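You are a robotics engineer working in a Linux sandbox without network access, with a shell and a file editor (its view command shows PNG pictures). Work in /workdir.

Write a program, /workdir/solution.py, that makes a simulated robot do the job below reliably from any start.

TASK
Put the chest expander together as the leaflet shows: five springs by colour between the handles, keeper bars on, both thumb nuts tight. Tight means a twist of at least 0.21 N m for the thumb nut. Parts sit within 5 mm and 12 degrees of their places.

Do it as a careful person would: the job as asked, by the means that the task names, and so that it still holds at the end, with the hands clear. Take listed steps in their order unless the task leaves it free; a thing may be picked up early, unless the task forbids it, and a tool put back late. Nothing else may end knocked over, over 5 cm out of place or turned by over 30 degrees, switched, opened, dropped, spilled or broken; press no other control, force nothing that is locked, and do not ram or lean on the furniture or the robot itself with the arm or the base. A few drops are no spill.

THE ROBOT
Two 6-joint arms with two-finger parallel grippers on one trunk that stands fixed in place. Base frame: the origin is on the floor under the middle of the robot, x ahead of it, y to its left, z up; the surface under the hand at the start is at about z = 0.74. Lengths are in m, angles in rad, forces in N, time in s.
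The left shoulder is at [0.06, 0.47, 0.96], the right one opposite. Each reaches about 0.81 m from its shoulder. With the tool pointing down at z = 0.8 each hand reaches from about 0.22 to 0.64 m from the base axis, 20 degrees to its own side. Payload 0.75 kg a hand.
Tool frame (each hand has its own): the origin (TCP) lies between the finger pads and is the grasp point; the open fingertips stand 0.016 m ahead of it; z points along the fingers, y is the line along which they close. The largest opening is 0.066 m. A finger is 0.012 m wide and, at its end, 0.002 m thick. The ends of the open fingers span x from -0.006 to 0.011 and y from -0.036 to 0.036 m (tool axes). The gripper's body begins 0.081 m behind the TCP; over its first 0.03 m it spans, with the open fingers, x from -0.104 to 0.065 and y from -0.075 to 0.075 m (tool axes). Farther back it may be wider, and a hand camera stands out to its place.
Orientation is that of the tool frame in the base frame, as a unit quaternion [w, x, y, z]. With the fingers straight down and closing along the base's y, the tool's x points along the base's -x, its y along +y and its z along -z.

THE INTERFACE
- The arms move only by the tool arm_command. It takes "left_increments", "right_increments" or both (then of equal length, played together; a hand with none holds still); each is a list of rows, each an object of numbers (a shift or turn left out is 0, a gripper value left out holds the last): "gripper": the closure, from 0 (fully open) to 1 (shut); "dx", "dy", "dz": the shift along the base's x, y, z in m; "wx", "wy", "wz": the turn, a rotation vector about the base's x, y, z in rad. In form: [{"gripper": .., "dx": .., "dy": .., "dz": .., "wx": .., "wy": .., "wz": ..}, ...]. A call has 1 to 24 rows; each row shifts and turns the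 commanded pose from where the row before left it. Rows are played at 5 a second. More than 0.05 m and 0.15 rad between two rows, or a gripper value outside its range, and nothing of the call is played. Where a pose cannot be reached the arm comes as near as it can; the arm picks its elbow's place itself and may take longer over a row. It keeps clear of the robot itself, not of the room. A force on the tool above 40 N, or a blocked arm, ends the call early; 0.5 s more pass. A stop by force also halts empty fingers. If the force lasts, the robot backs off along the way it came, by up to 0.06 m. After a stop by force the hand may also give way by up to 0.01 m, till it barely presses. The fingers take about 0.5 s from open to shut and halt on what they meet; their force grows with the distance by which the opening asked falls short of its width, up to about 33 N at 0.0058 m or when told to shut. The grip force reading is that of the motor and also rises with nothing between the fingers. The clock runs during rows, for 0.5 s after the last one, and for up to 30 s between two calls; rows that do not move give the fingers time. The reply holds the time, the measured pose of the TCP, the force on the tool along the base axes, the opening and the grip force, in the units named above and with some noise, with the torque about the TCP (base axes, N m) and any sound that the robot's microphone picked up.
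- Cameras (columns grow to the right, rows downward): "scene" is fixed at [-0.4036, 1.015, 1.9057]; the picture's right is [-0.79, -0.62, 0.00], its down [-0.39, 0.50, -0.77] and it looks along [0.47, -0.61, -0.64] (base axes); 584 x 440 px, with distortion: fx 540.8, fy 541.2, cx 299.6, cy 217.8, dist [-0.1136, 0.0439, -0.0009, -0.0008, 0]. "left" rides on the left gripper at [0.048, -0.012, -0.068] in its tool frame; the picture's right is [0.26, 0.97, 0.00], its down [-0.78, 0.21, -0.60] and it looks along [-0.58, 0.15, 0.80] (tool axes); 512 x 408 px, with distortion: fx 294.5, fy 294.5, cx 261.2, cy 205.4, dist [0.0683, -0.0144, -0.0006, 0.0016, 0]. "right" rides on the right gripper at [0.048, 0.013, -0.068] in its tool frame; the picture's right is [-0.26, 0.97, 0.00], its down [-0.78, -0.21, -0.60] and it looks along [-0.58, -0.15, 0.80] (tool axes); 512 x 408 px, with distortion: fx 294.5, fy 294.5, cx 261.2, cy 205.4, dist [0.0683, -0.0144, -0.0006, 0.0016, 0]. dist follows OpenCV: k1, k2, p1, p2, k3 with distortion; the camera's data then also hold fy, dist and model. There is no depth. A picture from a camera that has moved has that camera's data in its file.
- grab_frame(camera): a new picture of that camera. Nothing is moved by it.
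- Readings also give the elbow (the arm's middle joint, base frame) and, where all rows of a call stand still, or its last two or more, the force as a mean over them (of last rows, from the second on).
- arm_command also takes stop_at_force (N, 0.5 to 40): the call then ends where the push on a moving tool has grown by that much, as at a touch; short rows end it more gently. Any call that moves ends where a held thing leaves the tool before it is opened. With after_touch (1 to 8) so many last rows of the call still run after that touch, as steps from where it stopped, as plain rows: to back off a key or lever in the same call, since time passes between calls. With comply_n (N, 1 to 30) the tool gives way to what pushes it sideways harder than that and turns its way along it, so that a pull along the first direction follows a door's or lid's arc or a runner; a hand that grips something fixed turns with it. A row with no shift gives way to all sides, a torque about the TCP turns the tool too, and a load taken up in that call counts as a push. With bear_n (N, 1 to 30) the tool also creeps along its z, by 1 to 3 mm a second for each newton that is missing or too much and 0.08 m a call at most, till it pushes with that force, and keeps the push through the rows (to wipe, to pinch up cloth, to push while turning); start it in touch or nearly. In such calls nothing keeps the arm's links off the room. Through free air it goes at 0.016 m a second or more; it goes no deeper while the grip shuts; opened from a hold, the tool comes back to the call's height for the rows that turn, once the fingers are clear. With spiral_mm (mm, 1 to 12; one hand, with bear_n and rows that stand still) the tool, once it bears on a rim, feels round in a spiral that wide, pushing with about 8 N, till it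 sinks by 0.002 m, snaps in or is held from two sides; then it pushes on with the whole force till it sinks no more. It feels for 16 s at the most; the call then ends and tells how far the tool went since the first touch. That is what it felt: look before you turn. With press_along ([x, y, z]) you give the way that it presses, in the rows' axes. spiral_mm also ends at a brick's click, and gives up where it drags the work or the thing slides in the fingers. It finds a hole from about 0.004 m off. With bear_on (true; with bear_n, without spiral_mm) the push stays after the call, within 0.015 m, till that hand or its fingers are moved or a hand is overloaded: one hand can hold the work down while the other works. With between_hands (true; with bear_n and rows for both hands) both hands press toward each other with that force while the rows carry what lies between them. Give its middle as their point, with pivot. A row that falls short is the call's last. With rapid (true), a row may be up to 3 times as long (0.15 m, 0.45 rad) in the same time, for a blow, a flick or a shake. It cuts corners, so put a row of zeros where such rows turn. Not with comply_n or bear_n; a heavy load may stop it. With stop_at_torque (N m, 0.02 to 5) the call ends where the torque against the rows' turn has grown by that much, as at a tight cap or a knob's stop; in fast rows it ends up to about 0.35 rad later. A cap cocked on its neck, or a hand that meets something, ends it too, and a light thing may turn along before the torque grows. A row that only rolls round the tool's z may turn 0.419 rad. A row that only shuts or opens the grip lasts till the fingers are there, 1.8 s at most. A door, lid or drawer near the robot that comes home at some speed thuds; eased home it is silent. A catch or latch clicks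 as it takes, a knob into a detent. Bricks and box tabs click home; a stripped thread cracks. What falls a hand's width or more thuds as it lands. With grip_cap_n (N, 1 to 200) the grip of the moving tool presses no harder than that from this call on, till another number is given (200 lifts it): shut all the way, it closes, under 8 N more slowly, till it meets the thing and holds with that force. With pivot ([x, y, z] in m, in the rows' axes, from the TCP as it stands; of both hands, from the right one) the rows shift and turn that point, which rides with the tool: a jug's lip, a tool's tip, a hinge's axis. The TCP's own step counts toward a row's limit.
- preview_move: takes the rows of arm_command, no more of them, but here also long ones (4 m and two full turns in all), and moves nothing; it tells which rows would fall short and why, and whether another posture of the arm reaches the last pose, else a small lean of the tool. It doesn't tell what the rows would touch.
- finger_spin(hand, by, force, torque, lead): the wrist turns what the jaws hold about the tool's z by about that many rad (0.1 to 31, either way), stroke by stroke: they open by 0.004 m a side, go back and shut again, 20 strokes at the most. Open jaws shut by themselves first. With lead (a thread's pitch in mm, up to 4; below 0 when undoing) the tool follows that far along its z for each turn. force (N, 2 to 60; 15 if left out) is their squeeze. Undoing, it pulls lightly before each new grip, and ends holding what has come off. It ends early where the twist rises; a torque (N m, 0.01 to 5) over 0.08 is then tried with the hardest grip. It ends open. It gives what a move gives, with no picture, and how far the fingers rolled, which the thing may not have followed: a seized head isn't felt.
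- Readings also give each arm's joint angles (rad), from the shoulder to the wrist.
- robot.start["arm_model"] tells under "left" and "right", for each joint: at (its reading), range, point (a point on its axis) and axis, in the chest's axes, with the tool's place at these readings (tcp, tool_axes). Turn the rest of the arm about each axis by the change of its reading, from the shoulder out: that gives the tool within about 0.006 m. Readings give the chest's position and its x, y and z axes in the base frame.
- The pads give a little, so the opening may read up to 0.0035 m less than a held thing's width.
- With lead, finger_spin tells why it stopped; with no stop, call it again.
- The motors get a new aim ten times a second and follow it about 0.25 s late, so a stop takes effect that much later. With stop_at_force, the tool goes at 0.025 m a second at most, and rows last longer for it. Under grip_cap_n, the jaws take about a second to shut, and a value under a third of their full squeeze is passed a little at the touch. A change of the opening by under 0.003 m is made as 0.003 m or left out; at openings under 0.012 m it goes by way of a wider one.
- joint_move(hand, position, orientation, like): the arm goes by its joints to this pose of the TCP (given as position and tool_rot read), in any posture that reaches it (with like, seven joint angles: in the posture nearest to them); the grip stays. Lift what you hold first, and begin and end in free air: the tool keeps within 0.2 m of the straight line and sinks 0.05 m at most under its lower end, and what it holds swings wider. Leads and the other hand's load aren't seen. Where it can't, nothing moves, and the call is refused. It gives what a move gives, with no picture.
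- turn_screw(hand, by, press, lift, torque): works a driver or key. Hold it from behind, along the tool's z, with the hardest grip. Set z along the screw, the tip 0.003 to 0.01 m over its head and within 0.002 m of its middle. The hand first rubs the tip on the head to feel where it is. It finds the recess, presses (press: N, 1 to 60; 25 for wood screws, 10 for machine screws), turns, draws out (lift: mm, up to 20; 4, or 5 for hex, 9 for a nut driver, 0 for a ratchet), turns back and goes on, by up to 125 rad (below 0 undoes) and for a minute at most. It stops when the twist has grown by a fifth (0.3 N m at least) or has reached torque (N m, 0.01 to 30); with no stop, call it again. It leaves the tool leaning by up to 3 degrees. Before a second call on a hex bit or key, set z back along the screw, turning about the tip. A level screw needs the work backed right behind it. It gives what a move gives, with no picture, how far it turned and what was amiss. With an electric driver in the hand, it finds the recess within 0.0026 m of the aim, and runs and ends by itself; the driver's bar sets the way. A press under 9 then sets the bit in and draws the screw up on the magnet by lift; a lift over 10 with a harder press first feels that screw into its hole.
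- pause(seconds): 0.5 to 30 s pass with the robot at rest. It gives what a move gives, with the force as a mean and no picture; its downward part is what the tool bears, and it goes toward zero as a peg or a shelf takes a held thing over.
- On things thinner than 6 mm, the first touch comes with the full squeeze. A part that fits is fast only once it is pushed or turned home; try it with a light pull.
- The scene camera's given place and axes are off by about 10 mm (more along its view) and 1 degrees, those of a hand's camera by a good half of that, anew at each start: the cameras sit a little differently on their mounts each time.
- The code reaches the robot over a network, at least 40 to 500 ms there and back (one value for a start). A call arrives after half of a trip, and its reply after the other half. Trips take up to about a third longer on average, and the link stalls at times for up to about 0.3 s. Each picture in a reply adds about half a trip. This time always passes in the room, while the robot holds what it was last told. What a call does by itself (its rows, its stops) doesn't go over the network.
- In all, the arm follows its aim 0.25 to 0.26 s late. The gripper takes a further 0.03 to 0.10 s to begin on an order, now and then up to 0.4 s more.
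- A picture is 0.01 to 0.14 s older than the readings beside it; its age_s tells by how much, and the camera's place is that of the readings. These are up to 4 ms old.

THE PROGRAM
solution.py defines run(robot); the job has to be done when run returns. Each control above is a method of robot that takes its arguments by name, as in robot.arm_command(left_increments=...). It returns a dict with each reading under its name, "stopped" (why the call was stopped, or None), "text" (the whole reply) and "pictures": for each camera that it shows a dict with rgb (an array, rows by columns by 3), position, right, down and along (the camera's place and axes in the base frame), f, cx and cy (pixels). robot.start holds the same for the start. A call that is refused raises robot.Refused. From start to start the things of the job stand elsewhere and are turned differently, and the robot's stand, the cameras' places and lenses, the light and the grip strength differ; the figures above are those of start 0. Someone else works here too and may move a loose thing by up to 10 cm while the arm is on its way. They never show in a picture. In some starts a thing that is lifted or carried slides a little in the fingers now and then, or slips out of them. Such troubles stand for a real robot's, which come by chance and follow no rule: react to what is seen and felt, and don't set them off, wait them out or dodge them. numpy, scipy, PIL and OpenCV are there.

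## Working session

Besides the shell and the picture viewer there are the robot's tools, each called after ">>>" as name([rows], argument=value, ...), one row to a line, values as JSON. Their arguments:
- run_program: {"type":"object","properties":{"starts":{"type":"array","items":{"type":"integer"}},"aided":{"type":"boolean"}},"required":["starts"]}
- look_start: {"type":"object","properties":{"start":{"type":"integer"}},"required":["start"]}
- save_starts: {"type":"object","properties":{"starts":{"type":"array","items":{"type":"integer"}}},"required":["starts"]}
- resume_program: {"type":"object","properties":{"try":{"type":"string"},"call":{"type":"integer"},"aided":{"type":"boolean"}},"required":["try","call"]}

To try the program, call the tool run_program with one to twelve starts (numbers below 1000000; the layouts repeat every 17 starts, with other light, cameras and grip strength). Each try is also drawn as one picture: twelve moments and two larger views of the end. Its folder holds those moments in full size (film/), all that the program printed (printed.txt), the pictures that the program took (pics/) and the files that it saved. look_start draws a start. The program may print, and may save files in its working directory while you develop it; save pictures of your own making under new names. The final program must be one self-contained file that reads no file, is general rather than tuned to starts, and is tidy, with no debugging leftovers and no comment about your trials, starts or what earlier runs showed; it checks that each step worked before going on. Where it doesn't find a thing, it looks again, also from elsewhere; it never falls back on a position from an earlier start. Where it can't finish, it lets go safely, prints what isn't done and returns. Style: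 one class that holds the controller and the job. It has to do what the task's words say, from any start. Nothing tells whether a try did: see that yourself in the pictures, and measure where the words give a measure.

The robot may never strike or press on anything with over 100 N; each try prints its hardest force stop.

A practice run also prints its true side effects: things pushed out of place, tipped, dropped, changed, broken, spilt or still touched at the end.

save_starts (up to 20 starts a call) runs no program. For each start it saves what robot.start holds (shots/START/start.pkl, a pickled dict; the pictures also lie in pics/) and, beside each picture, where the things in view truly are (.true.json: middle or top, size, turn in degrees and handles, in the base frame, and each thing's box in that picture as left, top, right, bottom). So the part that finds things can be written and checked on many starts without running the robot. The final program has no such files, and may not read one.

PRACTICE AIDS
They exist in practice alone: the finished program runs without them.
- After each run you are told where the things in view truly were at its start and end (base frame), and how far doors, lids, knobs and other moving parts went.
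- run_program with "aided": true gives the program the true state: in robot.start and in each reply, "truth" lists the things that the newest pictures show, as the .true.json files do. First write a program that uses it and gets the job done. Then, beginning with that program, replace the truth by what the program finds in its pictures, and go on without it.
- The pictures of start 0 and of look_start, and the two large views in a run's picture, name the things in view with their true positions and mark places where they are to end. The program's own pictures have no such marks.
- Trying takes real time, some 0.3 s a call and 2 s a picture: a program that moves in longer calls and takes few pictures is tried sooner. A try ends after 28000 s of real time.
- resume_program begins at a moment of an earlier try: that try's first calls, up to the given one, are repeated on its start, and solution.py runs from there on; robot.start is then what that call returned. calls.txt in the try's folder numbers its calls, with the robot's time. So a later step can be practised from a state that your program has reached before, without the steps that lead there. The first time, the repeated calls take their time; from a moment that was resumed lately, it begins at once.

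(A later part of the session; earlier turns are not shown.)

>>> run_program(starts=[301,302,303,304,305,306,307,308,309,310,311,312])

```text
start 301: the program ran to its end; ended at 2178 s after 1437 calls; force stops 0; side effects: none; picture: runs/042_start301/film.png
truly, at the start (base frame, m): expander handle middle [0.415, 0.074, 0.756], turned -81.0 degrees; expander handle middle [0.376, 0.238, 0.764], turned -1.0 degrees; yellow expander spring middle [0.437, -0.373, 0.759], turned -15.0 degrees; blue expander spring middle [0.448, -0.333, 0.759], turned -15.0 degrees; red expander spring middle [0.394, -0.506, 0.759], turned 165.0 degrees; blue expander spring middle [0.415, -0.454, 0.759], turned -15.0 degrees; yellow expander spring middle [0.426, -0.414, 0.759], turned -15.0 degrees; keeper bar middle [0.499, 0.276, 0.752], turned 1.0 degrees; keeper bar middle [0.554, 0.276, 0.752], turned 1.0 degrees; thumb nut middle [0.338, 0.346, 0.755], turned -89.0 degrees; thumb nut middle [0.413, 0.347, 0.755], turned -89.0 degrees; expander parts board middle [0.439, 0.275, 0.744], turned -89.0 degrees; expander spring board middle [0.426, -0.414, 0.749], turned -105.0 degrees; expander leaflet middle [0.736, -0.043, 0.873], turned -87.0 degrees
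truly, at the end (base frame, m): expander handle middle [0.425, 0.103, 0.756], turned -90.0 degrees; expander handle middle [0.424, -0.223, 0.756], turned 90.0 degrees; yellow expander spring middle [0.481, -0.062, 0.751], turned 90.0 degrees; blue expander spring middle [0.453, -0.062, 0.751], turned 90.0 degrees; red expander spring middle [0.425, -0.062, 0.751], turned -90.0 degrees; blue expander spring middle [0.397, -0.062, 0.751], turned 90.0 degrees; yellow expander spring middle [0.369, -0.062, 0.751], turned 90.0 degrees; keeper bar middle [0.424, -0.181, 0.757], turned -90.0 degrees; keeper bar middle [0.426, 0.059, 0.757], turned 89.0 degrees; thumb nut middle [0.424, -0.18, 0.769], turned -171.0 degrees; thumb nut middle [0.425, 0.06, 0.769], turned -167.0 degrees; expander spring board middle [0.426, -0.414, 0.749], turned -105.0 degrees; expander parts board middle [0.439, 0.275, 0.744], turned -89.0 degrees
drops left {'nut': 1, 'bar': 0, 'spring': 1, 'handle': 0} t 2178 wall 4340 []

start 302: the program ran to its end; ended at 1986 s after 1302 calls; force stops 0; side effects: none; picture: runs/042_start302/film.png
truly, at the start (base frame, m): expander handle middle [0.555, 0.175, 0.756], turned -97.0 degrees; expander handle middle [0.52, 0.345, 0.764], turned 90.0 degrees; yellow expander spring middle [0.597, -0.282, 0.759], turned 1.0 degrees; blue expander spring middle [0.597, -0.24, 0.759], turned 1.0 degrees; red expander spring middle [0.6, -0.408, 0.759], turned 1.0 degrees; blue expander spring middle [0.599, -0.366, 0.759], turned 1.0 degrees; yellow expander spring middle [0.598, -0.324, 0.759], turned 1.0 degrees; keeper bar middle [0.64, 0.38, 0.752], turned 0.0 degrees; keeper bar middle [0.695, 0.38, 0.752], turned 0.0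 degrees; thumb nut middle [0.48, 0.452, 0.755], turned -90.0 degrees; thumb nut middle [0.546, 0.462, 0.755], turned 145.0 degrees; massage ball middle [0.155, -0.785, 0.776], turned 90.0 degrees; expander parts board middle [0.58, 0.38, 0.744], turned -90.0 degrees; massage ball middle [0.086, -0.716, 0.776], turned 90.0 degrees; felt tray middle [0.12, -0.75, 0.755], turned 90.0 degrees
truly, at the end (base frame, m): expander handle middle [0.455, 0.181, 0.757], turned -90.0 degrees; expander handle middle [0.452, -0.145, 0.756], turned 90.0 degrees; yellow expander spring middle [0.51, 0.016, 0.751], turned 89.0 degrees; blue expander spring middle [0.482, 0.016, 0.751], turned 89.0 degrees; red expander spring middle [0.453, 0.016, 0.751], turned 89.0 degrees; blue expander spring middle [0.425, 0.016, 0.751], turned 89.0 degrees; yellow expander spring middle [0.397, 0.016, 0.751], turned 89.0 degrees; keeper bar middle [0.452, -0.103, 0.757], turned -90.0 degrees; keeper bar middle [0.455, 0.138, 0.757], turned 89.0 degrees; thumb nut middle [0.452, -0.102, 0.769], turned 147.0 degrees; thumb nut middle [0.455, 0.138, 0.769], turned 95.0 degrees; expander parts board middle [0.58, 0.38, 0.744], turned -90.0 degrees; expander spring board middle [0.598, -0.324, 0.749], turned -89.0 degrees; massage ball middle [0.086, -0.716, 0.776], turned 90.0 degrees
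drops left {'nut': 2, 'bar': 0, 'spring': 1, 'handle': 0} t 1986 wall 4102 []

start 303: the program ran to its end; ended at 1752 s after 1314 calls; force stops 0; side effects: none; picture: runs/042_start303/film.png
truly, at the start (base frame, m): expander handle middle [0.492, 0.22, 0.756], turned -148.0 degrees; expander handle middle [0.42, 0.395, 0.764], turned 90.0 degrees; yellow expander spring middle [0.488, -0.23, 0.759], turned -13.0 degrees; blue expander spring middle [0.497, -0.189, 0.759], turned -13.0 degrees; red expander spring middle [0.458, -0.353, 0.759], turned -13.0 degrees; blue expander spring middle [0.468, -0.312, 0.759], turned -13.0 degrees; yellow expander spring middle [0.478, -0.271, 0.759], turned -13.0 degrees; keeper bar middle [0.54, 0.43, 0.752], turned 0.0 degrees; keeper bar middle [0.604, 0.44, 0.752], turned -158.0 degrees; thumb nut middle [0.38, 0.502, 0.755], turned -90.0 degrees; thumb nut middle [0.455, 0.502, 0.755], turned -90.0 degrees; expander parts board middle [0.48, 0.43, 0.744], turned -90.0 degrees; expander leaflet middle [0.767, 0.103, 0.873], turned -89.0 degrees; expander spring board middle [0.478, -0.271, 0.749], turned -103.0 degrees
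truly, at the end (base frame, m): expander handle middle [0.369, 0.246, 0.757], turned -92.0 degrees; expander handle middle [0.354, -0.08, 0.756], turned 88.0 degrees; yellow expander spring middle [0.417, 0.079, 0.751], turned 87.0 degrees; blue expander spring middle [0.39, 0.08, 0.751], turned 87.0 degrees; red expander spring middle [0.361, 0.081, 0.751], turned 87.0 degrees; blue expander spring middle [0.334, 0.083, 0.751], turned 87.0 degrees; yellow expander spring middle [0.306, 0.084, 0.751], turned 87.0 degrees; keeper bar middle [0.356, -0.037, 0.757], turned 88.0 degrees; keeper bar middle [0.367, 0.203, 0.757], turned -93.0 degrees; thumb nut middle [0.356, -0.037, 0.769], turned -123.0 degrees; thumb nut middle [0.367, 0.203, 0.769], turned 98.0 degrees; expander parts board middle [0.48, 0.43, 0.744], turned -90.0 degrees; expander spring board middle [0.478, -0.272, 0.749], turned -103.0 degrees
drops left {'nut': 0, 'bar': 1, 'spring': 1, 'handle': 0} t 1752 wall 3629 []

start 304: the program ran to its end; ended at 1908 s after 1340 calls; force stops 0; side effects: none; picture: runs/042_start304/film.png
truly, at the start (base frame, m): expander handle middle [0.435, 0.221, 0.756], turned -93.0 degrees; expander handle middle [0.428, 0.404, 0.764], turned 86.0 degrees; yellow expander spring middle [0.494, -0.235, 0.759], turned -20.0 degrees; blue expander spring middle [0.508, -0.195, 0.759], turned -20.0 degrees; red expander spring middle [0.451, -0.353, 0.759], turned -20.0 degrees; blue expander spring middle [0.466, -0.314, 0.759], turned -20.0 degrees; yellow expander spring middle [0.48, -0.274, 0.759], turned -20.0 degrees; keeper bar middle [0.55, 0.431, 0.752], turned -4.0 degrees; keeper bar middle [0.605, 0.428, 0.752], turned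 -4.0 degrees; thumb nut middle [0.395, 0.514, 0.755], turned -94.0 degrees; thumb nut middle [0.47, 0.509, 0.755], turned -94.0 degrees; expander parts board middle [0.49, 0.435, 0.744], turned -94.0 degrees; expander spring board middle [0.48, -0.274, 0.749], turned -110.0 degrees
truly, at the end (base frame, m): expander handle middle [0.365, 0.261, 0.757], turned -90.0 degrees; expander handle middle [0.362, -0.065, 0.756], turned 89.0 degrees; yellow expander spring middle [0.42, 0.096, 0.751], turned 89.0 degrees; blue expander spring middle [0.336, 0.096, 0.751], turned 90.0 degrees; red expander spring middle [0.364, 0.096, 0.751], turned 90.0 degrees; blue expander spring middle [0.392, 0.096, 0.751], turned 89.0 degrees; yellow expander spring middle [0.308, 0.096, 0.751], turned 89.0 degrees; keeper bar middle [0.362, -0.023, 0.757], turned 89.0 degrees; keeper bar middle [0.365, 0.217, 0.757], turned 89.0 degrees; thumb nut middle [0.362, -0.022, 0.769], turned 61.0 degrees; thumb nut middle [0.365, 0.218, 0.769], turned -72.0 degrees; expander parts board middle [0.49, 0.435, 0.744], turned -94.0 degrees; expander spring board middle [0.48, -0.274, 0.749], turned -110.0 degrees
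drops left {'nut': 0, 'bar': 0, 'spring': 1, 'handle': 0} t 1908 wall 3635 []

start 305: the program ran to its end; ended at 2002 s after 1439 calls; force stops 0; side effects: none; picture: runs/042_start305/film.png
truly, at the start (base frame, m): expander handle middle [0.561, 0.233, 0.756], turned -99.0 degrees; expander handle middle [0.476, 0.414, 0.764], turned 87.0 degrees; yellow expander spring middle [0.562, -0.226, 0.759], turned -12.0 degrees; blue expander spring middle [0.57, -0.185, 0.759], turned -12.0 degrees; red expander spring middle [0.536, -0.35, 0.759], turned -12.0 degrees; blue expander spring middle [0.545, -0.309, 0.759], turned -12.0 degrees; yellow expander spring middle [0.553, -0.267, 0.759], turned -12.0 degrees; keeper bar middle [0.598, 0.443, 0.752], turned -3.0 degrees; keeper bar middle [0.653, 0.44, 0.752], turned -3.0 degrees; thumb nut middle [0.434, 0.517, 0.755], turned 53.0 degrees; thumb nut middle [0.516, 0.519, 0.755], turned -93.0 degrees; expander spring board middle [0.553, -0.267, 0.749], turned -102.0 degrees; expander parts board middle [0.538, 0.446, 0.744], turned -93.0 degrees
truly, at the end (base frame, m): expander handle middle [0.413, 0.25, 0.757], turned -92.0 degrees; expander handle middle [0.401, -0.075, 0.756], turned 88.0 degrees; yellow expander spring middle [0.463, 0.084, 0.751], turned 88.0 degrees; blue expander spring middle [0.435, 0.085, 0.751], turned 88.0 degrees; red expander spring middle [0.406, 0.086, 0.751], turned 88.0 degrees; blue expander spring middle [0.379, 0.087, 0.751], turned 88.0 degrees; yellow expander spring middle [0.351, 0.088, 0.751], turned 88.0 degrees; keeper bar middle [0.402, -0.033, 0.757], turned 88.0 degrees; keeper bar middle [0.412, 0.207, 0.757], turned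 88.0 degrees; thumb nut middle [0.402, -0.032, 0.769], turned -50.0 degrees; thumb nut middle [0.411, 0.207, 0.769], turned -153.0 degrees; expander parts board middle [0.538, 0.446, 0.744], turned -93.0 degrees; expander spring board middle [0.553, -0.267, 0.749], turned -102.0 degrees
drops left {'nut': 0, 'bar': 0, 'spring': 0, 'handle': 0} t 2002 wall 3809 []

start 306: the program ran to its end; ended at 2058 s after 1296 calls; force stops 0; side effects: none; picture: runs/042_start306/film.png
truly, at the start (base frame, m): expander handle middle [0.5, 0.074, 0.756], turned -95.0 degrees; expander handle middle [0.44, 0.247, 0.764], turned 82.0 degrees; yellow expander spring middle [0.476, -0.382, 0.759], turned -8.0 degrees; blue expander spring middle [0.482, -0.341, 0.759], turned -8.0 degrees; red expander spring middle [0.458, -0.507, 0.759], turned -8.0 degrees; blue expander spring middle [0.464, -0.465, 0.759], turned -8.0 degrees; yellow expander spring middle [0.47, -0.424, 0.759], turned -8.0 degrees; keeper bar middle [0.548, 0.274, 0.752], turned -4.0 degrees; keeper bar middle [0.603, 0.271, 0.752], turned -4.0 degrees; thumb nut middle [0.394, 0.358, 0.755], turned -94.0 degrees; expander spring board middle [0.47, -0.424, 0.749], turned -98.0 degrees; expander parts board middle [0.488, 0.279, 0.744], turned -94.0 degrees
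truly, at the end (base frame, m): expander handle middle [0.381, 0.092, 0.757], turned -92.0 degrees; expander handle middle [0.366, -0.234, 0.756], turned 88.0 degrees; yellow expander spring middle [0.318, -0.07, 0.751], turned 87.0 degrees; blue expander spring middle [0.402, -0.073, 0.751], turned 87.0 degrees; red expander spring middle [0.374, -0.072, 0.751], turned 87.0 degrees; blue expander spring middle [0.346, -0.071, 0.751], turned 87.0 degrees; yellow expander spring middle [0.43, -0.074, 0.751], turned 87.0 degrees; keeper bar middle [0.368, -0.191, 0.757], turned -93.0 degrees; keeper bar middle [0.38, 0.049, 0.757], turned 87.0 degrees; thumb nut middle [0.368, -0.191, 0.769], turned 156.0 degrees; thumb nut middle [0.38, 0.049, 0.769], turned 138.0 degrees; expander spring board middle [0.47, -0.424, 0.749], turned -98.0 degrees; expander parts board middle [0.488, 0.279, 0.744], turned -94.0 degrees
drops left {'nut': 1, 'bar': 0, 'spring': 0, 'handle': 0} t 2058 wall 4216 []

start 307: the program ran to its end; ended at 1987 s after 1513 calls; force stops 0; side effects: none; picture: runs/042_start307/film.png
truly, at the start (base frame, m): expander handle middle [0.56, 0.216, 0.756], turned -99.0 degrees; expander handle middle [0.47, 0.398, 0.764], turned 89.0 degrees; yellow expander spring middle [0.524, -0.228, 0.759], turned 0.0 degrees; blue expander spring middle [0.524, -0.186, 0.759], turned 0.0 degrees; red expander spring middle [0.524, -0.354, 0.759], turned 0.0 degrees; blue expander spring middle [0.524, -0.312, 0.759], turned 0.0 degrees; yellow expander spring middle [0.524, -0.27, 0.759], turned 0.0 degrees; keeper bar middle [0.59, 0.43, 0.752], turned -1.0 degrees; keeper bar middle [0.645, 0.429, 0.752], turned -1.0 degrees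; thumb nut middle [0.444, 0.504, 0.755], turned 43.0 degrees; thumb nut middle [0.496, 0.499, 0.755], turned -58.0 degrees; expander parts board middle [0.53, 0.432, 0.744], turned -91.0 degrees; expander spring board middle [0.524, -0.27, 0.749], turned -90.0 degrees
truly, at the end (base frame, m): expander handle middle [0.43, 0.225, 0.756], turned -94.0 degrees; expander handle middle [0.407, -0.1, 0.756], turned 86.0 degrees; yellow expander spring middle [0.475, 0.058, 0.751], turned 86.0 degrees; blue expander spring middle [0.447, 0.06, 0.751], turned 86.0 degrees; red expander spring middle [0.419, 0.061, 0.751], turned 86.0 degrees; blue expander spring middle [0.392, 0.063, 0.751], turned 86.0 degrees; yellow expander spring middle [0.363, 0.065, 0.751], turned 86.0 degrees; keeper bar middle [0.41, -0.058, 0.757], turned -95.0 degrees; keeper bar middle [0.426, 0.182, 0.757], turned 86.0 degrees; thumb nut middle [0.411, -0.057, 0.769], turned 146.0 degrees; thumb nut middle [0.427, 0.182, 0.769], turned -135.0 degrees; expander parts board middle [0.53, 0.432, 0.744], turned -91.0 degrees; expander spring board middle [0.524, -0.27, 0.749], turned -90.0 degrees
drops left {'nut': 0, 'bar': 0, 'spring': 0, 'handle': 0} t 1987 wall 3950 []

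start 308: the program ran to its end; ended at 1960 s after 1571 calls; force stops 0; side effects: none; picture: runs/042_start308/film.png
truly, at the start (base frame, m): expander handle middle [0.535, 0.179, 0.756], turned -81.0 degrees; expander handle middle [0.485, 0.354, 0.764], turned 91.0 degrees; yellow expander spring middle [0.513, -0.278, 0.759], turned 7.0 degrees; blue expander spring middle [0.509, -0.236, 0.759], turned 7.0 degrees; red expander spring middle [0.528, -0.403, 0.759], turned 7.0 degrees; blue expander spring middle [0.523, -0.362, 0.759], turned 7.0 degrees; yellow expander spring middle [0.518, -0.32, 0.759], turned 7.0 degrees; keeper bar middle [0.605, 0.39, 0.752], turned 1.0 degrees; keeper bar middle [0.66, 0.391, 0.752], turned 1.0 degrees; thumb nut middle [0.444, 0.461, 0.755], turned -89.0 degrees; thumb nut middle [0.519, 0.461, 0.755], turned -89.0 degrees; expander spring board middle [0.518, -0.32, 0.749], turned -83.0 degrees; expander parts board middle [0.545, 0.39, 0.744], turned -89.0 degrees
truly, at the end (base frame, m): expander handle middle [0.419, 0.189, 0.756], turned -93.0 degrees; expander handle middle [0.4, -0.137, 0.756], turned 86.0 degrees; yellow expander spring middle [0.354, 0.028, 0.751], turned 87.0 degrees; blue expander spring middle [0.382, 0.026, 0.751], turned 87.0 degrees; red expander spring middle [0.41, 0.024, 0.751], turned 87.0 degrees; blue expander spring middle [0.438, 0.023, 0.751], turned 87.0 degrees; yellow expander spring middle [0.466, 0.021, 0.751], turned 87.0 degrees; keeper bar middle [0.403, -0.095, 0.757], turned -94.0 degrees; keeper bar middle [0.416, 0.146, 0.757], turned 86.0 degrees; thumb nut middle [0.403, -0.094, 0.769], turned -157.0 degrees; thumb nut middle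 [0.416, 0.146, 0.769], turned -150.0 degrees; expander parts board middle [0.545, 0.39, 0.744], turned -89.0 degrees; expander spring board middle [0.518, -0.32, 0.749], turned -83.0 degrees
drops left {'nut': 1, 'bar': 1, 'spring': 0, 'handle': 0} t 1960 wall 4009 []

start 309: the program ran to its end; ended at 1733 s after 1258 calls; force stops 0; side effects: none; picture: runs/042_start309/film.png
truly, at the start (base frame, m): expander handle middle [0.464, 0.078, 0.756], turned -83.0 degrees; expander handle middle [0.365, 0.246, 0.764], turned 89.0 degrees; yellow expander spring middle [0.461, -0.386, 0.759], turned -4.0 degrees; blue expander spring middle [0.464, -0.344, 0.759], turned -4.0 degrees; red expander spring middle [0.469, -0.531, 0.755], turned 171.0 degrees; blue expander spring middle [0.455, -0.47, 0.759], turned -4.0 degrees; yellow expander spring middle [0.458, -0.428, 0.759], turned -4.0 degrees; keeper bar middle [0.485, 0.279, 0.752], turned -1.0 degrees; keeper bar middle [0.54, 0.279, 0.752], turned -1.0 degrees; thumb nut middle [0.326, 0.353, 0.755], turned -91.0 degrees; thumb nut middle [0.401, 0.352, 0.755], turned -91.0 degrees; expander parts board middle [0.425, 0.28, 0.744], turned -91.0 degrees; expander spring board middle [0.458, -0.428, 0.749], turned -94.0 degrees
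truly, at the end (base frame, m): expander handle middle [0.314, 0.088, 0.757], turned -88.0 degrees; expander handle middle [0.324, -0.238, 0.756], turned 92.0 degrees; yellow expander spring middle [0.375, -0.074, 0.751], turned 91.0 degrees; blue expander spring middle [0.347, -0.076, 0.751], turned 92.0 degrees; red expander spring middle [0.319, -0.077, 0.751], turned -88.0 degrees; blue expander spring middle [0.291, -0.078, 0.751], turned 92.0 degrees; yellow expander spring middle [0.263, -0.079, 0.751], turned 92.0 degrees; keeper bar middle [0.322, -0.196, 0.757], turned 92.0 degrees; keeper bar middle [0.315, 0.044, 0.757], turned 92.0 degrees; thumb nut middle [0.322, -0.195, 0.769], turned 157.0 degrees; thumb nut middle [0.316, 0.045, 0.769], turned -166.0 degrees; expander spring board middle [0.458, -0.428, 0.749], turned -94.0 degrees; expander parts board middle [0.425, 0.28, 0.744], turned -91.0 degrees
drops left {'nut': 0, 'bar': 0, 'spring': 1, 'handle': 0} t 1733 wall 3714 []

start 310: the program ran to its end; ended at 1864 s after 1422 calls; force stops 0; side effects: none; picture: runs/042_start310/film.png
truly, at the start (base frame, m): expander handle middle [0.496, 0.242, 0.756], turned -86.0 degrees; expander handle middle [0.423, 0.403, 0.764], turned 90.0 degrees; yellow expander spring middle [0.481, -0.214, 0.759], turned -9.0 degrees; blue expander spring middle [0.487, -0.172, 0.759], turned -9.0 degrees; red expander spring middle [0.462, -0.338, 0.759], turned -9.0 degrees; blue expander spring middle [0.468, -0.297, 0.759], turned -9.0 degrees; yellow expander spring middle [0.474, -0.255, 0.759], turned -9.0 degrees; keeper bar middle [0.544, 0.437, 0.752], turned 0.0 degrees; keeper bar middle [0.599, 0.437, 0.752],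 turned 0.0 degrees; thumb nut middle [0.384, 0.51, 0.755], turned -90.0 degrees; thumb nut middle [0.44, 0.512, 0.755], turned 123.0 degrees; expander spring board middle [0.474, -0.255, 0.749], turned -99.0 degrees; expander parts board middle [0.484, 0.438, 0.744], turned -90.0 degrees
truly, at the end (base frame, m): expander handle middle [0.351, 0.252, 0.757], turned -89.0 degrees; expander handle middle [0.353, -0.074, 0.756], turned 91.0 degrees; yellow expander spring middle [0.408, 0.089, 0.751], turned 91.0 degrees; blue expander spring middle [0.381, 0.088, 0.751], turned 90.0 degrees; red expander spring middle [0.352, 0.088, 0.751], turned 90.0 degrees; blue expander spring middle [0.324, 0.087, 0.751], turned 90.0 degrees; yellow expander spring middle [0.296, 0.087, 0.751], turned 91.0 degrees; keeper bar middle [0.353, -0.031, 0.757], turned 91.0 degrees; keeper bar middle [0.351, 0.209, 0.757], turned 90.0 degrees; thumb nut middle [0.353, -0.031, 0.769], turned -162.0 degrees; thumb nut middle [0.351, 0.21, 0.769], turned 60.0 degrees; expander parts board middle [0.484, 0.438, 0.744], turned -90.0 degrees; expander spring board middle [0.474, -0.255, 0.749], turned -99.0 degrees
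drops left {'nut': 2, 'bar': 0, 'spring': 0, 'handle': 0} t 1864 wall 3862 []

start 311: the program ran to its end; ended at 1896 s after 1399 calls; force stops 0; side effects: none; picture: runs/042_start311/film.png
truly, at the start (base frame, m): expander handle middle [0.422, 0.124, 0.756], turned -109.0 degrees; expander handle middle [0.37, 0.303, 0.764], turned 86.0 degrees; yellow expander spring middle [0.431, -0.322, 0.759], turned -6.0 degrees; blue expander spring middle [0.427, -0.27, 0.759], turned -11.0 degrees; red expander spring middle [0.418, -0.448, 0.759], turned -6.0 degrees; blue expander spring middle [0.423, -0.406, 0.759], turned -6.0 degrees; yellow expander spring middle [0.427, -0.364, 0.759], turned -6.0 degrees; keeper bar middle [0.493, 0.328, 0.752], turned -4.0 degrees; keeper bar middle [0.548, 0.324, 0.752], turned -4.0 degrees; thumb nut middle [0.339, 0.412, 0.755], turned -94.0 degrees; thumb nut middle [0.414, 0.407, 0.755], turned -94.0 degrees; expander parts board middle [0.433, 0.333, 0.744], turned -94.0 degrees; expander leaflet middle [0.703, 0.003, 0.873], turned -89.0 degrees; expander spring board middle [0.427, -0.364, 0.749], turned -96.0 degrees
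truly, at the end (base frame, m): expander handle middle [0.319, 0.147, 0.756], turned -91.0 degrees; expander handle middle [0.316, -0.179, 0.756], turned 89.0 degrees; yellow expander spring middle [0.373, -0.018, 0.751], turned 89.0 degrees; blue expander spring middle [0.346, -0.018, 0.751], turned 89.0 degrees; red expander spring middle [0.317, -0.017, 0.751], turned 90.0 degrees; blue expander spring middle [0.289, -0.017, 0.751], turned 90.0 degrees; yellow expander spring middle [0.261, -0.016, 0.751], turned 90.0 degrees; keeper bar middle [0.317, -0.136, 0.757], turned -91.0 degrees; keeper bar middle [0.318, 0.104, 0.757], turned 89.0 degrees; thumb nut middle [0.317, -0.136, 0.769], turned -162.0 degrees; thumb nut middle [0.318, 0.104, 0.769], turned -175.0 degrees; expander spring board middle [0.427, -0.364, 0.749], turned -96.0 degrees; expander parts board middle [0.433, 0.333, 0.744], turned -94.0 degrees
drops left {'nut': 2, 'bar': 0, 'spring': 1, 'handle': 0} t 1896 wall 3732 []

start 312: the program ran to its end; ended at 1624 s after 1196 calls; force stops 0; side effects: none; picture: runs/042_start312/film.png
truly, at the start (base frame, m): expander handle middle [0.568, 0.187, 0.756], turned -92.0 degrees; expander handle middle [0.529, 0.347, 0.764], turned 90.0 degrees; yellow expander spring middle [0.56, -0.267, 0.759], turned 7.0 degrees; blue expander spring middle [0.555, -0.226, 0.759], turned 7.0 degrees; red expander spring middle [0.574, -0.393, 0.759], turned 7.0 degrees; blue expander spring middle [0.57, -0.351, 0.759], turned 7.0 degrees; yellow expander spring middle [0.565, -0.309, 0.759], turned 7.0 degrees; keeper bar middle [0.649, 0.382, 0.752], turned 0.0 degrees; keeper bar middle [0.704, 0.382, 0.752], turned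 0.0 degrees; thumb nut middle [0.489, 0.454, 0.755], turned -90.0 degrees; thumb nut middle [0.574, 0.457, 0.755], turned -94.0 degrees; expander spring board middle [0.565, -0.309, 0.749], turned -83.0 degrees
truly, at the end (base frame, m): expander handle middle [0.461, 0.197, 0.756], turned -90.0 degrees; expander handle middle [0.459, -0.129, 0.756], turned 90.0 degrees; yellow expander spring middle [0.516, 0.034, 0.751], turned 90.0 degrees; blue expander spring middle [0.488, 0.034, 0.751], turned 90.0 degrees; red expander spring middle [0.46, 0.033, 0.751], turned 89.0 degrees; blue expander spring middle [0.432, 0.033, 0.751], turned 90.0 degrees; yellow expander spring middle [0.404, 0.032, 0.751], turned 90.0 degrees; keeper bar middle [0.459, -0.086, 0.757], turned -90.0 degrees; keeper bar middle [0.461, 0.154, 0.757], turned 89.0 degrees; thumb nut middle [0.459, -0.086, 0.769], turned -178.0 degrees; thumb nut middle [0.461, 0.154, 0.769], turned -148.0 degrees; expander parts board middle [0.589, 0.382, 0.744], turned -90.0 degrees; expander spring board middle [0.565, -0.309, 0.749], turned -83.0 degrees
drops left {'nut': 2, 'bar': 1, 'spring': 1, 'handle': 0} t 1624 wall 3426 []
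```

```bash
cd /workdir; for r in runs/042_*; do echo == $r; grep -n "Trouble\|BUG\|DROP\|FOUND\|twist of" $r/log.txt | grep -v "on purpose" | cut -c1-110; done
```

```text
== runs/042_start301
167:Trouble: stopped in row 16 (right hand): the held thing left the tool; the commanded pose is now the measu
173:FOUND 399 blue spring 0 [ 436.5 -194.8  757.7   44.1    1.3    3.3]
180:Trouble: it sits askew in the hand
190:FOUND 435 blue spring 0 [ 449.4 -337.1  759.7   -0.1    3.1  163.7]
282:DROP 617 left keeper bar [540.  242.2 839.3]
289:FOUND 629 keeper bar 0 [544.9 258.2 748.1   0.4  -0.3   5.1]
353:DROP 762 left thumb nut [421.6 132.6 847.6]
360:FOUND 776 thumb nut 0 [417.4 190.1 750.1  -0.9   1.3  -0. ]
487:The left thumb nut has taken a twist of 0.37 N m.
582:The right thumb nut has taken a twist of 0.37 N m.
== runs/042_start302
259:DROP 564 left keeper bar [602.4 363.6 836.2]
266:FOUND 576 keeper bar 0 [608.4 374.8 747.5   0.5  -0.3   1. ]
413:Trouble: the expander is out of square
441:The left thumb nut has taken a twist of 0.38 N m.
515:The right thumb nut has taken a twist of 0.38 N m.
== runs/042_start303
309:DROP 632 left thumb nut [417.4 402.4 847.3]
316:FOUND 644 thumb nut 0 [435.6 461.3 749.    0.8   0.9  -0. ]
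401:The left thumb nut has taken a twist of 0.35 N m.
408:DROP 953 right thumb nut [ 404.1 -307.9  844.3]
416:FOUND 965 thumb nut 3.14 [ 409.  -400.8  741.6    0.3   -1.3    0. ]
437:FOUND 1029 thumb nut 0 [ 462.5 -293.8  746.8   -0.2    0.3   -0. ]
529:The right thumb nut has taken a twist of 0.39 N m.
== runs/042_start304
61:Trouble: stopped in row 4 (left hand): the held thing left the tool; the commanded pose is now the measured
67:FOUND 177 keeper bar 0 [550.4 427.3 747.5   1.4  -0.8 175.5]
83:Trouble: the fingers do not get to it
114:Trouble: stopped in row 16 (right hand): the held thing left the tool; the commanded pose is now the measu
120:FOUND 321 thumb nut 3.14 [409.6 -60.9 742.8   0.3  -1.    0. ]
124:Trouble: it has been moved
129:FOUND 334 thumb nut 3.14 [365.2 -57.8 742.    0.2  -1.    0. ]
232:Trouble: stopped in row 4 (right hand): the held thing left the tool; the commanded pose is now the measur
238:FOUND 540 yellow spring 0 [ 474.6 -277.6  759.1   -0.5   -1.7  160. ]
302:DROP 663 left keeper bar [571.  391.  841.4]
309:FOUND 675 keeper bar 0 [584.8 405.9 747.5   0.4  -0.2   4. ]
372:DROP 797 left thumb nut [427.1 382.2 848. ]
379:FOUND 809 thumb nut 0 [449.8 447.6 747.9   0.2   1.4  -0. ]
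384:DROP 824 left thumb nut [386.6 269.1 852.2]
390:FOUND 834 thumb nut 0 [411.  329.4 749.2   1.7   0.2   0. ]
470:The left thumb nut has taken a twist of 0.37 N m.
493:FOUND 1127 thumb nut 0 [ 437.  -298.4  745.8   -0.3    0.1   -0. ]
563:The right thumb nut has taken a twist of 0.37 N m.
== runs/042_start305
60:DROP 175 left keeper bar [461.7 208.6 842. ]
67:FOUND 187 keeper bar 0 [463.8 234.6 750.5   8.2  -9.6  81.9]
84:Trouble: the fingers do not get to it
91:Trouble: the fingers do not get to it
96:FOUND 251 keeper bar 0 [464.8 233.  751.2   8.8 -10.1  82.7]
101:Trouble: the fingers do not get to it
269:DROP 622 right yellow spring [ 439.  -200.9  889.3]
276:FOUND 634 yellow spring 0 [ 536.6 -169.2  761.     7.4   30.4  167.8]
283:Trouble: it sits askew in the hand
293:FOUND 667 yellow spring 0 [ 530.  -351.9  760.     0.1    1.4  168.3]
413:DROP 893 left thumb nut [500.1 459.  843. ]
420:FOUND 905 thumb nut 0 [510.7 502.2 745.9   0.1   1.1  -0. ]
425:DROP 920 left thumb nut [481.  422.7 846.1]
431:FOUND 930 thumb nut 0 [497.5 481.2 746.    0.3   1.6  -0. ]
516:The left thumb nut has taken a twist of 0.41 N m.
590:The right thumb nut has taken a twist of 0.37 N m.
== runs/042_start306
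60:DROP 174 left keeper bar [380.1  12.1 843.1]
67:FOUND 186 keeper bar 0 [387.5  30.9 739.2  -0.7   1.   87. ]
140:DROP 342 right blue spring [ 380.6 -425.   890.2]
147:FOUND 354 blue spring 0 [ 468.  -452.2  758.7   -0.7    4.9  173.6]
297:Trouble: stopped in row 4 (right hand): the held thing left the tool; the commanded pose is now the measur
303:FOUND 632 keeper bar 0 [ 470.6 -561.6  739.4    1.8   -4.    84.4]
416:Trouble: the expander is out of square
441:The left thumb nut has taken a twist of 0.36 N m.
448:DROP 1056 right thumb nut [ 375.3 -179.4  860. ]
455:FOUND 1068 thumb nut 0 [ 391.6 -184.8  760.2   -0.6    0.4   90.1]
524:The right thumb nut has taken a twist of 0.39 N m.
== runs/042_start307
59:Trouble: the fingers do not get to it
88:Trouble: it is not where it was
94:FOUND 251 thumb nut 0 [441.6 501.7 751.5  -0.6   1.4  -0. ]
209:DROP 478 right yellow spring [ 414.5 -215.8  892.8]
216:FOUND 490 yellow spring 0 [ 512.6 -256.7  760.     1.    -0.2    0.3]
281:DROP 616 left keeper bar [628.  397.2 836.1]
288:FOUND 628 keeper bar 0 [635.8 412.5 748.7   0.8   0.6   2.5]
432:The left thumb nut has taken a twist of 0.29 N m.
439:DROP 1067 right thumb nut [ 493.  -216.5  851.1]
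446:FOUND 1079 thumb nut 3.14 [ 481.6 -271.2  751.9    0.    -0.6   -0. ]
467:FOUND 1139 thumb nut 0 [ 451.6 -301.7  746.1   -0.3   -0.1   -0. ]
475:DROP 1155 right thumb nut [ 421.4 -125.   850.9]
483:FOUND 1170 thumb nut 1.57 [ 434.2 -229.3  747.7   -0.     0.5   49.7]
504:FOUND 1237 thumb nut 0 [ 464.7 -316.   745.7   -0.8   -0.2   -0. ]
597:The right thumb nut has taken a twist of 0.38 N m.
== runs/042_start308
47:Trouble: it has been moved
52:Trouble: it has been moved
57:FOUND 141 handle 0 [ 445.4  -70.2  739.6   -0.2    0.2 -178.4]
133:DROP 336 right red spring [414.2 -73.9 886.8]
140:FOUND 350 red spring 0 [440.6 -38.  754.7 -19.5  -9.3  71.9]
369:DROP 761 left thumb nut [470.6 319.1 847.9]
376:FOUND 773 thumb nut 0 [491.3 388.9 748.2   0.4   1.3   0. ]
559:Trouble: the expander is out of square
591:The left thumb nut has taken a twist of 0.37 N m.
667:The right thumb nut has taken a twist of 0.38 N m.
== runs/042_start309
73:DROP 202 right keeper bar [ 465.7 -596.4  844.3]
80:FOUND 214 keeper bar 0 [ 458.2 -571.2  738.1    0.6   -1.8   90. ]
381:Trouble: the expander is out of square
406:The left thumb nut has taken a twist of 0.37 N m.
413:DROP 963 right thumb nut [ 475.9 -260.2  845. ]
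420:FOUND 975 thumb nut 0 [ 523.7 -285.9  739.7   -0.7    0.7   -0. ]
425:DROP 989 right thumb nut [ 326.3 -197.3  861.2]
431:FOUND 999 thumb nut 0 [ 345.6 -206.4  762.6    0.4   -0.2   91.5]
516:The right thumb nut has taken a twist of 0.37 N m.
== runs/042_start310
144:DROP 380 right blue spring [336.  -11.6 888.1]
151:FOUND 393 blue spring 0 [379.8  35.2 759.2  22.6  22.1  61.5]
158:Trouble: it sits askew in the hand
168:FOUND 428 blue spring 0 [ 456.1 -339.3  760.2   -0.2    0.4  170.2]
295:DROP 655 left keeper bar [551.4 378.7 840.7]
302:FOUND 667 keeper bar 0 [565.9 398.9 748.7   0.2   0.3  12.7]
446:Trouble: the expander is out of square
468:The left thumb nut has taken a twist of 0.39 N m.
556:The right thumb nut has taken a twist of 0.36 N m.
== runs/042_start311
72:DROP 218 left keeper bar [357.4  28.3 841.2]
79:FOUND 230 keeper bar 1.57 [396.4  83.5 740.4  -0.    0.2 171.9]
83:Trouble: the fingers do not get to it
88:FOUND 256 keeper bar 1.57 [397.1  83.7 739.7  -0.2   0.  171.9]
241:Trouble: stopped in row 4 (right hand): the held thing left the tool; the commanded pose is now the measur
247:FOUND 573 yellow spring 0 [ 430.4 -327.   760.5   -0.4   -0.9  173.2]
316:FOUND 710 keeper bar 0 [ 473.  -518.5  738.9   -0.2   -1.    91.7]
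446:The left thumb nut has taken a twist of 0.41 N m.
568:The right thumb nut has taken a twist of 0.38 N m.
== runs/042_start312
91:FOUND 253 blue spring 0 [ 547.3 -227.6  759.9   -1.6   -0.4    6.7]
397:The left thumb nut has taken a twist of 0.38 N m.
490:The right thumb nut has taken a twist of 0.39 N m.
```

```bash
cd /workdir; sed -n 68,92p runs/042_start304/log.txt | cut -c1-150; echo; sed -n 50,68p runs/042_start307/log.txt | cut -c1-150; echo; sed -n 376,560p runs/042_start308/log.txt | grep -v "^   L\|MARK\|STEP" | cut -c1-150
```

```text
Next: fetching the right keeper bar
177 stopover keeper bar left [364.  28. 740.  -0.  -0. -90.] 0 0
   L181 l ok ke100/0/1 *ke98/0/2
   L184 l ok ke99/0/0 *ke98/0/1
193 gripped keeper bar 19.2 [-0.1  0.2  0.6  0.5  0.1  0. ]
   L201 l ok *ke98/0/1
201 held keeper bar 19.2 [ 0.1 -0.1 -1.1 -0.6 -0.3  0.1]
206 laid keeper bar [0.1 0.8 1.5 0.1 0.3 0. ] [4.6, -6.6, -5.9]
   L212 l ok ha93/0/1 *ke100/0/2
212 lies keeper bar [1.2 0.9 0.1 0.  0.1 0.3]
MARK 212 212 t 305.1
STEP t 305 wall 282
Next: fetching the right keeper bar
   L216 r ok ha94/0/2 *ke100/0/1
   L219 r ok ha93/0/1 *ke100/0/1
Trouble: the fingers do not get to it
MARK 227 227 t 324.9
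STEP t 325 wall 296
Next: fetching the right keeper bar
   L232 r ok ha92/0/1 *ke100/0/1
   L235 r ok ha95/0/1 *ke100/0/1
242 gripped keeper bar 19.2 [-1.3  0.8 -2.  -0.1 -0.1  0.1]
   L249 r ok *ke98/0/2
249 held keeper bar 19.2 [ 1.7  0.1  2.4  0.7 -0.2 -0.1]
256 laid keeper bar [ 0.2  1.3  3.9 -0.  -0.   0.1] [1.9, 0.2, -2.4]

155 laid handle [ 0.1 -0.5  2.1  0.1  0.  -0.2] [-3.7, -3.6, -1.6]
   L161 r ok *ha93/0/2 bl90/0/1 ye93/0/2
161 lies handle [-0.1  0.1 -0.1  0.1 -0.1 -0. ]
MARK 161 161 t 234.8
STEP t 235 wall 234
Next: fetching the right keeper bar
161 stopover keeper bar left [412.  68. 740.   0.   0. 150.] 0 0
   L164 l ok ke99/0/2 *ke100/0/0
   L167 l ok ke91/0/2 *ke100/0/1
Trouble: the fingers do not get to it
MARK 176 176 t 249.7
STEP t 250 wall 245
Next: fetching the right keeper bar
178 stopover keeper bar left [412.  68. 740.   0.   0. 150.] 0 0
   L181 l ok ke99/0/2 *ke99/0/1
   L184 l ok ke88/0/2 *ke99/0/1
192 gripped keeper bar 19.2 [ 0.9 -2.5  1.1  0.1  0.3 -0.1]
   L199 l ok ha83/0/1 *ke91/0/1
199 held keeper bar 19.2 [-1.  -0.  -0.5 -0.  -0.3  0. ]

FOUND 773 thumb nut 0 [491.3 388.9 748.2   0.4   1.3   0. ]
Next: putting on the left thumb nut
783 gripped thumb nut 27.0 [-0.1 -0.2 -0.1  0.1  0.   0. ]
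788 held thumb nut 27.0 [-0.6  0.   0.6 -0.   2.  -0. ]
788 high thumb nut [-0.4  0.6 75.8] [-0.6  0.   0.6 -0.   2.  -0. ]
791 held thumb nut 27.0 [-0.6 -0.   0.5  0.1  2.  -0. ]
791 over thumb nut [ 0.7 -0.5 30.6] [-0.6 -0.   0.5  0.1  2.  -0. ]
797 held thumb nut 27.0 [-0.6 -0.   0.5  0.1  2.  -0. ]
797 hover thumb nut [ 1.3  0.6 15.1] [-0.6 -0.   0.5  0.1  2.  -0. ]
800 lowered thumb nut [ 1.1 -1.5 11.7] [-3.3, 3.6, 5.7]
804 lowered thumb nut [ 1.4 -0.4 11.7] [-2.9, 2.7, 6.4]
807 lowered thumb nut [ 1.4 -1.8 11.7] [-0.5, 0.8, 5.6]
812 lowered thumb nut [ 2.  -1.4 11.9] [1.9, -2.8, 7.0]
815 lowered thumb nut [ 2.1 -1.5 12. ] [-5.7, 4.7, 4.8]
820 lowered thumb nut [ 0.2 -0.3 11.1] [-2.5, 1.7, 7.8]
825 lowered thumb nut [ 0.5  0.6 11.1] [-7.8, 7.4, 5.9]
828 lowered thumb nut [ 0.7 -2.  11.5] [-9.2, 7.0, 6.3]
832 held thumb nut 27.0 [-0.6 -0.   0.3  0.3  2.  -0. ]
832 down thumb nut [-0.5  0.8 13. ] [-0.6 -0.   0.3  0.3  2.  -0. ]
835 held thumb nut 27.0 [-0.6 -0.   0.3  0.4  2.  -0. ]
835 over thumb nut [ 0.6 -0.2 24.4] [-0.6 -0.   0.3  0.4  2.  -0. ]
841 held thumb nut 27.0 [-0.6 -0.   0.3  0.4  2.  -0. ]
841 hover thumb nut [-0.  -0.  14.7] [-0.6 -0.   0.3  0.4  2.  -0. ]
842 lowered thumb nut [ 0.9 -0.8 11.9] [-2.4, 1.9, 7.6]
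845 lowered thumb nut [ 1.2 -1.1 11.6] [-2.3, 1.6, 6.3]
847 lowered thumb nut [ 1.2 -1.2 11.7] [-2.2, 0.6, 8.0]
852 lowered thumb nut [ 1.8  0.5 11.7] [-5.8, 4.9, 8.5]
855 lowered thumb nut [ 1.6 -2.  12.2] [-4.2, 4.3, 7.4]
859 lowered thumb nut [-0.2 -0.5 11. ] [-1.5, 2.3, 7.9]
862 lowered thumb nut [ 2.  -0.6 11.5] [-6.7, 4.8, 8.4]
867 lowered thumb nut [ 1.  -2.1 11.5] [-3.1, 2.9, 9.1]
872 held thumb nut 27.0 [-0.7  0.   0.1  0.6  2.6 -0. ]
872 down thumb nut [-1.5  1.1 14.3] [-0.7  0.   0.1  0.6  2.6 -0. ]
875 held thumb nut 27.0 [-0.7  0.   0.1  0.6  2.7 -0. ]
875 over thumb nut [-0.9  0.4 25.3] [-0.7  0.   0.1  0.6  2.7 -0. ]
880 held thumb nut 27.0 [-0.7  0.   0.1  0.7  2.7 -0. ]
880 hover thumb nut [ 0.2 -0.7 14.9] [-0.7  0.   0.1  0.7  2.7 -0. ]
882 lowered thumb nut [ 0.5 -0.9 11.5] [-3.7, 2.4, 8.1]
887 lowered thumb nut [ 1.5 -1.1 11.5] [-3.4, 2.5, 6.2]
890 lowered thumb nut [ 0.9 -1.7 12. ] [-7.1, 5.9, 5.9]
893 lowered thumb nut [ 0.4 -0.3 11.8] [-5.2, 4.7, 6.2]
898 lowered thumb nut [-0.8  0.2  8.5] [-7.4, 6.4, 2.9]
900 held thumb nut 26.6 [-0.5 -0.  -0.2  0.7  1.5 -0. ]
900 down thumb nut [-1.5  1.   6.6] [-0.5 -0.  -0.2  0.7  1.5 -0. ]
905 started thumb nut [  3.2  -3.9   1.5 -15.1  -0.7  60.3]
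Next: putting on the left thumb nut
919 gripped thumb nut 27.0 [-0.1 -0.7  0.2  0.1 -0.   0.1]
923 held thumb nut 25.1 [ 2.4 -0.2 -0.5 -0.1 -1.4 -0.1]
923 high thumb nut [-5.4  2.  69.7] [ 2.4 -0.2 -0.5 -0.1 -1.4 -0.1]
926 held thumb nut 25.1 [ 2.4 -0.2 -0.5 -0.2 -1.4 -0.1]
926 over thumb nut [ 2.5  2.5 33.1] [ 2.4 -0.2 -0.5 -0.2 -1.4 -0.1]
931 held thumb nut 25.1 [ 2.5 -0.3 -0.6 -0.2 -1.4 -0.1]
931 hover thumb nut [-1.1  0.3 12.5] [ 2.5 -0.3 -0.6 -0.2 -1.4 -0.1]
933 lowered thumb nut [ 1.2 -0.5 11. ] [-6.0, 6.2, -0.3]
938 lowered thumb nut [ 1.4 -0.6 11.2] [-2.5, 3.1, -0.4]
943 lowered thumb nut [ 1.8 -0.9 11.4] [-1.9, 3.7, 0.6]
948 lowered thumb nut [ 1.7 -0.4 10.2] [-0.6, 1.9, 0.0]
949 lowered thumb nut [ 1.7 -0.4 10.2] [-1.6, 1.4, 0.2]
954 lowered thumb nut [ 0.5 -1.2  9.6] [8.1, -6.4, -5.1]
955 lowered thumb nut [ 0.8 -1.5  9.6] [-5.3, 4.3, 0.4]
959 lowered thumb nut [ 0.5 -2.8 11. ] [-5.4, 4.1, -0.8]
965 held thumb nut 25.1 [ 2.3 -0.3 -0.6  0.  -0.5 -0.1]
965 down thumb nut [-1.3  1.6 10.6] [ 2.3 -0.3 -0.6  0.  -0.5 -0.1]
968 held thumb nut 25.1 [ 2.3 -0.3 -0.5  0.  -0.4 -0.1]
968 over thumb nut [-0.3 -0.5 25.5] [ 2.3 -0.3 -0.5  0.  -0.4 -0.1]
972 held thumb nut 25.1 [ 2.3 -0.3 -0.6  0.1 -0.3 -0.1]
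972 hover thumb nut [-1.2  1.4 11.8] [ 2.3 -0.3 -0.6  0.1 -0.3 -0.1]
977 held thumb nut 25.1 [ 2.3 -0.3 -0.6  0.2 -0.3 -0.1]
977 hover thumb nut [-1.3  1.4 13.4] [ 2.3 -0.3 -0.6  0.2 -0.3 -0.1]
983 held thumb nut 25.1 [ 2.3 -0.3 -0.6  0.3 -0.3 -0.1]
983 hover thumb nut [-0.9  0.2 15. ] [ 2.3 -0.3 -0.6  0.3 -0.3 -0.1]
985 lowered thumb nut [ 0.1 -0.2  8.3] [-6.6, 5.4, -0.6]
987 held thumb nut 25.1 [ 2.3 -0.3 -0.7  0.4 -0.1 -0.1]
987 down thumb nut [-0.2  0.3  8.9] [ 2.3 -0.3 -0.7  0.4 -0.1 -0.1]
992 rejected handle True 0 6.4 0.89 0.28
992 started thumb nut [-1.3  6.   3.3 -0.5  8.4 59.8]
Next: putting on the left thumb nut
997 rejected handle False 0 6.6 0.88 0.44
1000 rejected handle False 2 4.8 0.88 0.35
1006 gripped thumb nut 27.0 [ 0.8  0.3 -0.3  0.2  0.2  0.1]
1010 held thumb nut 27.0 [-0.9 -0.2  1.1 -0.1  1.5 -0.1]
1010 high thumb nut [-3.4  1.8 68.2] [-0.9 -0.2  1.1 -0.1  1.5 -0.1]
1013 held thumb nut 27.0 [-0.9 -0.2  1.1 -0.2  1.6 -0.1]
1013 over thumb nut [ 0.2  3.8 30.7] [-0.9 -0.2  1.1 -0.2  1.6 -0.1]
1017 held thumb nut 27.0 [-0.9 -0.2  1.1 -0.3  1.7 -0.1]
1017 hover thumb nut [-1.7  1.1 11.1] [-0.9 -0.2  1.1 -0.3  1.7 -0.1]
1022 held thumb nut 27.0 [-0.9 -0.2  1.  -0.3  1.7 -0.1]
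1022 hover thumb nut [ 0.3 -0.3 14.8] [-0.9 -0.2  1.  -0.3  1.7 -0.1]
1023 lowered thumb nut [ 0.  -1.5  9.7] [-3.7, 2.1, -1.2]
1024 lowered thumb nut [ 0.6 -1.8  8.3] [-2.1, 1.4, 0.3]
1026 held thumb nut 27.0 [-0.8 -0.3  1.  -0.6  1.9 -0.1]
1026 down thumb nut [-0.9  0.8  8. ] [-0.8 -0.3  1.  -0.6  1.9 -0.1]
1031 started thumb nut [-1.3 -1.1  2.9  3.2  5.9 62.6]
Next: running down the left thumb nut
1045 gripped handle 24.7 [ 0.2 -0.9 -0.6  0.  -0.2 -0.3]
1068 take thumb nut 5.2 [ 2.   0.2 21.5] [418.7 154.3 736.9   0.2   0.3 -95.6] t 1232 wall 1565
1070 stroke thumb nut [-0.  0. -0.] [[0.5 1.6 0. ]] -2.889 0.0274 0.133
1078 take thumb nut 5.6 [ 4.3  0.6 22.2] [419.4 153.9 737.9  -0.7   0.3 -96.5] t 1253 wall 1658
1080 stroke thumb nut [-0.  0. -0.] [[-0.   0.6  1.8]] -2.883 0.0255 0.183
1089 take thumb nut 4.3 [ 2.6  0.6 21.2] [419.4 153.4 738.9  -0.5   0.2 -96.7] t 1274 wall 1755
1091 stroke thumb nut [-0.  0. -0.] [[0.3 0.6 1.1]] -2.885 0.027 0.119
1098 take thumb nut 3.1 [ 2.8 -0.  20.8] [418.9 153.  739.4  -0.3   0.1 -97. ] t 1293 wall 1847
1100 stroke thumb nut [-0.  0. -0.] [[-0.5  0.6  0.5]] -2.894 0.027 0.171
1108 take thumb nut 2.5 [ 3.4 -0.6 21.2] [417.5 153.2 739.5  -0.5   0.2 -96.8] t 1313 wall 1941
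1110 stroke thumb nut [ 0. -0.  0.] [[-0.4  0.5  1.1]] -2.896 0.0255 0.179
1117 take thumb nut 1.7 [ 2.8  0.4 22.3] [415.4 153.2 739.7  -0.2   0.  -97. ] t 1334 wall 2053
  STOP 1119 stopped in row 15 (left hand): the torque grew by the amount asked; the commanded pose is now the measured one
1119 stroke thumb nut [ 0. -0.  0.] [[-0.3 -2.6  1.4]] -0.508 0.0255 -0.322
1134 square thumb nut -0.2 30.8 16.3 0.9
Next: tightening the left thumb nut
1152 gripped handle 24.7 [-0.3  0.7  0.5 -0.1 -0.2 -0.2]
1164 take thumb nut 0.6 [ 2.6 -0.3 21.9] [411.7 153.9 739.5   0.3   0.  -97.3] t 1404 wall 2240
1167 drawn thumb nut [411.  -88.6 739.   -1.1   0.6  85.6] [[3.3 0.8 1.3]] [1.2, 3.0, -1.0] [-2.4, 0.4, 0.4]
1168 drawn thumb nut [410.6 -90.2 738.   -2.1   1.3  85.2] [[3.1 0.3 1.3]] [4.3, 4.8, -1.5] [-1.8, 1.3, -0.6]
1172 skew thumb nut 25.7 18.7 [ 2.6 -0.1 21.2]
1177 skew thumb nut 3.1 -0.1 [ 2.5  0.1 20.9]
1182 skew thumb nut -2.9 -5.0 [ 2.7 -0.3 21.1]
1210 tightened thumb nut 0.11899787918187428 [ 0.04  0.04  0.    0.1   0.03  0.11 -0.    0.06  0.02  0.   -0.    0.08  0.02  0.04  0.07  0.01 -0.    0
1226 square thumb nut -0.3 -3.3 -8.4 3.3
Trouble: the expander is out of square
```

```bash
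cd /workdir; grep -h "tightened\|twist of" runs/042_start307/log.txt | cut -c1-420; ls runs/042_start307 | grep -v "^L\|^M_"; cat runs/042_start307/printed.txt | tail -5; tail -5 runs/042_start307/calls.txt
```

```text
978 tightened thumb nut 0.1057886948750282 [0.06 0.04 0.08 0.13 0.08 0.1  0.12 0.09 0.1  0.11 0.09 0.12 0.13 0.11 0.11 0.09 0.13 0.1  0.11 0.06 0.1  0.06 0.09 0.14 0.15 0.21 0.24 0.21 0.25 0.29 0.28 0.31 0.25 0.27 0.25] 0.2910585421193088 0.424 0.0264
1000 tightened thumb nut 0.1057886948750282 [ 0.17  0.16  0.01 -0.09  0.02  0.23  0.35  0.31  0.34  0.31  0.25  0.25 -0.08] 0.33471552166244356 0.236 0.0185
1038 tightened thumb nut 0.1057886948750282 [ 0.21  0.07  0.15  0.1  -0.03 -0.1   0.12  0.26  0.31  0.33  0.35  0.32  0.37  0.33  0.3   0.22  0.23  0.05 -0.04  0.06  0.08  0.1   0.16  0.04 -0.26 -0.17] 0.3424626805101704 -0.585 0.0211
The left thumb nut has taken a twist of 0.29 N m.
1496 tightened thumb nut 0.10673774240222426 [0.02 0.11 0.04 0.09 0.1  0.06 0.09 0.06 0.1  0.09 0.09 0.05 0.2  0.18 0.23 0.26 0.29 0.32 0.34 0.38 0.42] 0.3825202800748643 1.257 0.0254
The right thumb nut has taken a twist of 0.38 N m.
calls.txt
film
film.png
log.txt
map.png
moves.pkl
pics
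printed.txt
solution.py
start.pkl
drops left {'nut': 0, 'bar': 0, 'spring': 0, 'handle': 0} t 1987 wall 3950 []
1509 1975.9 s arm_command
1510 1977.0 s pause
1511 1977.1 s grab_frame
1512 1982.8 s arm_command
1513 1986.8 s arm_command
```

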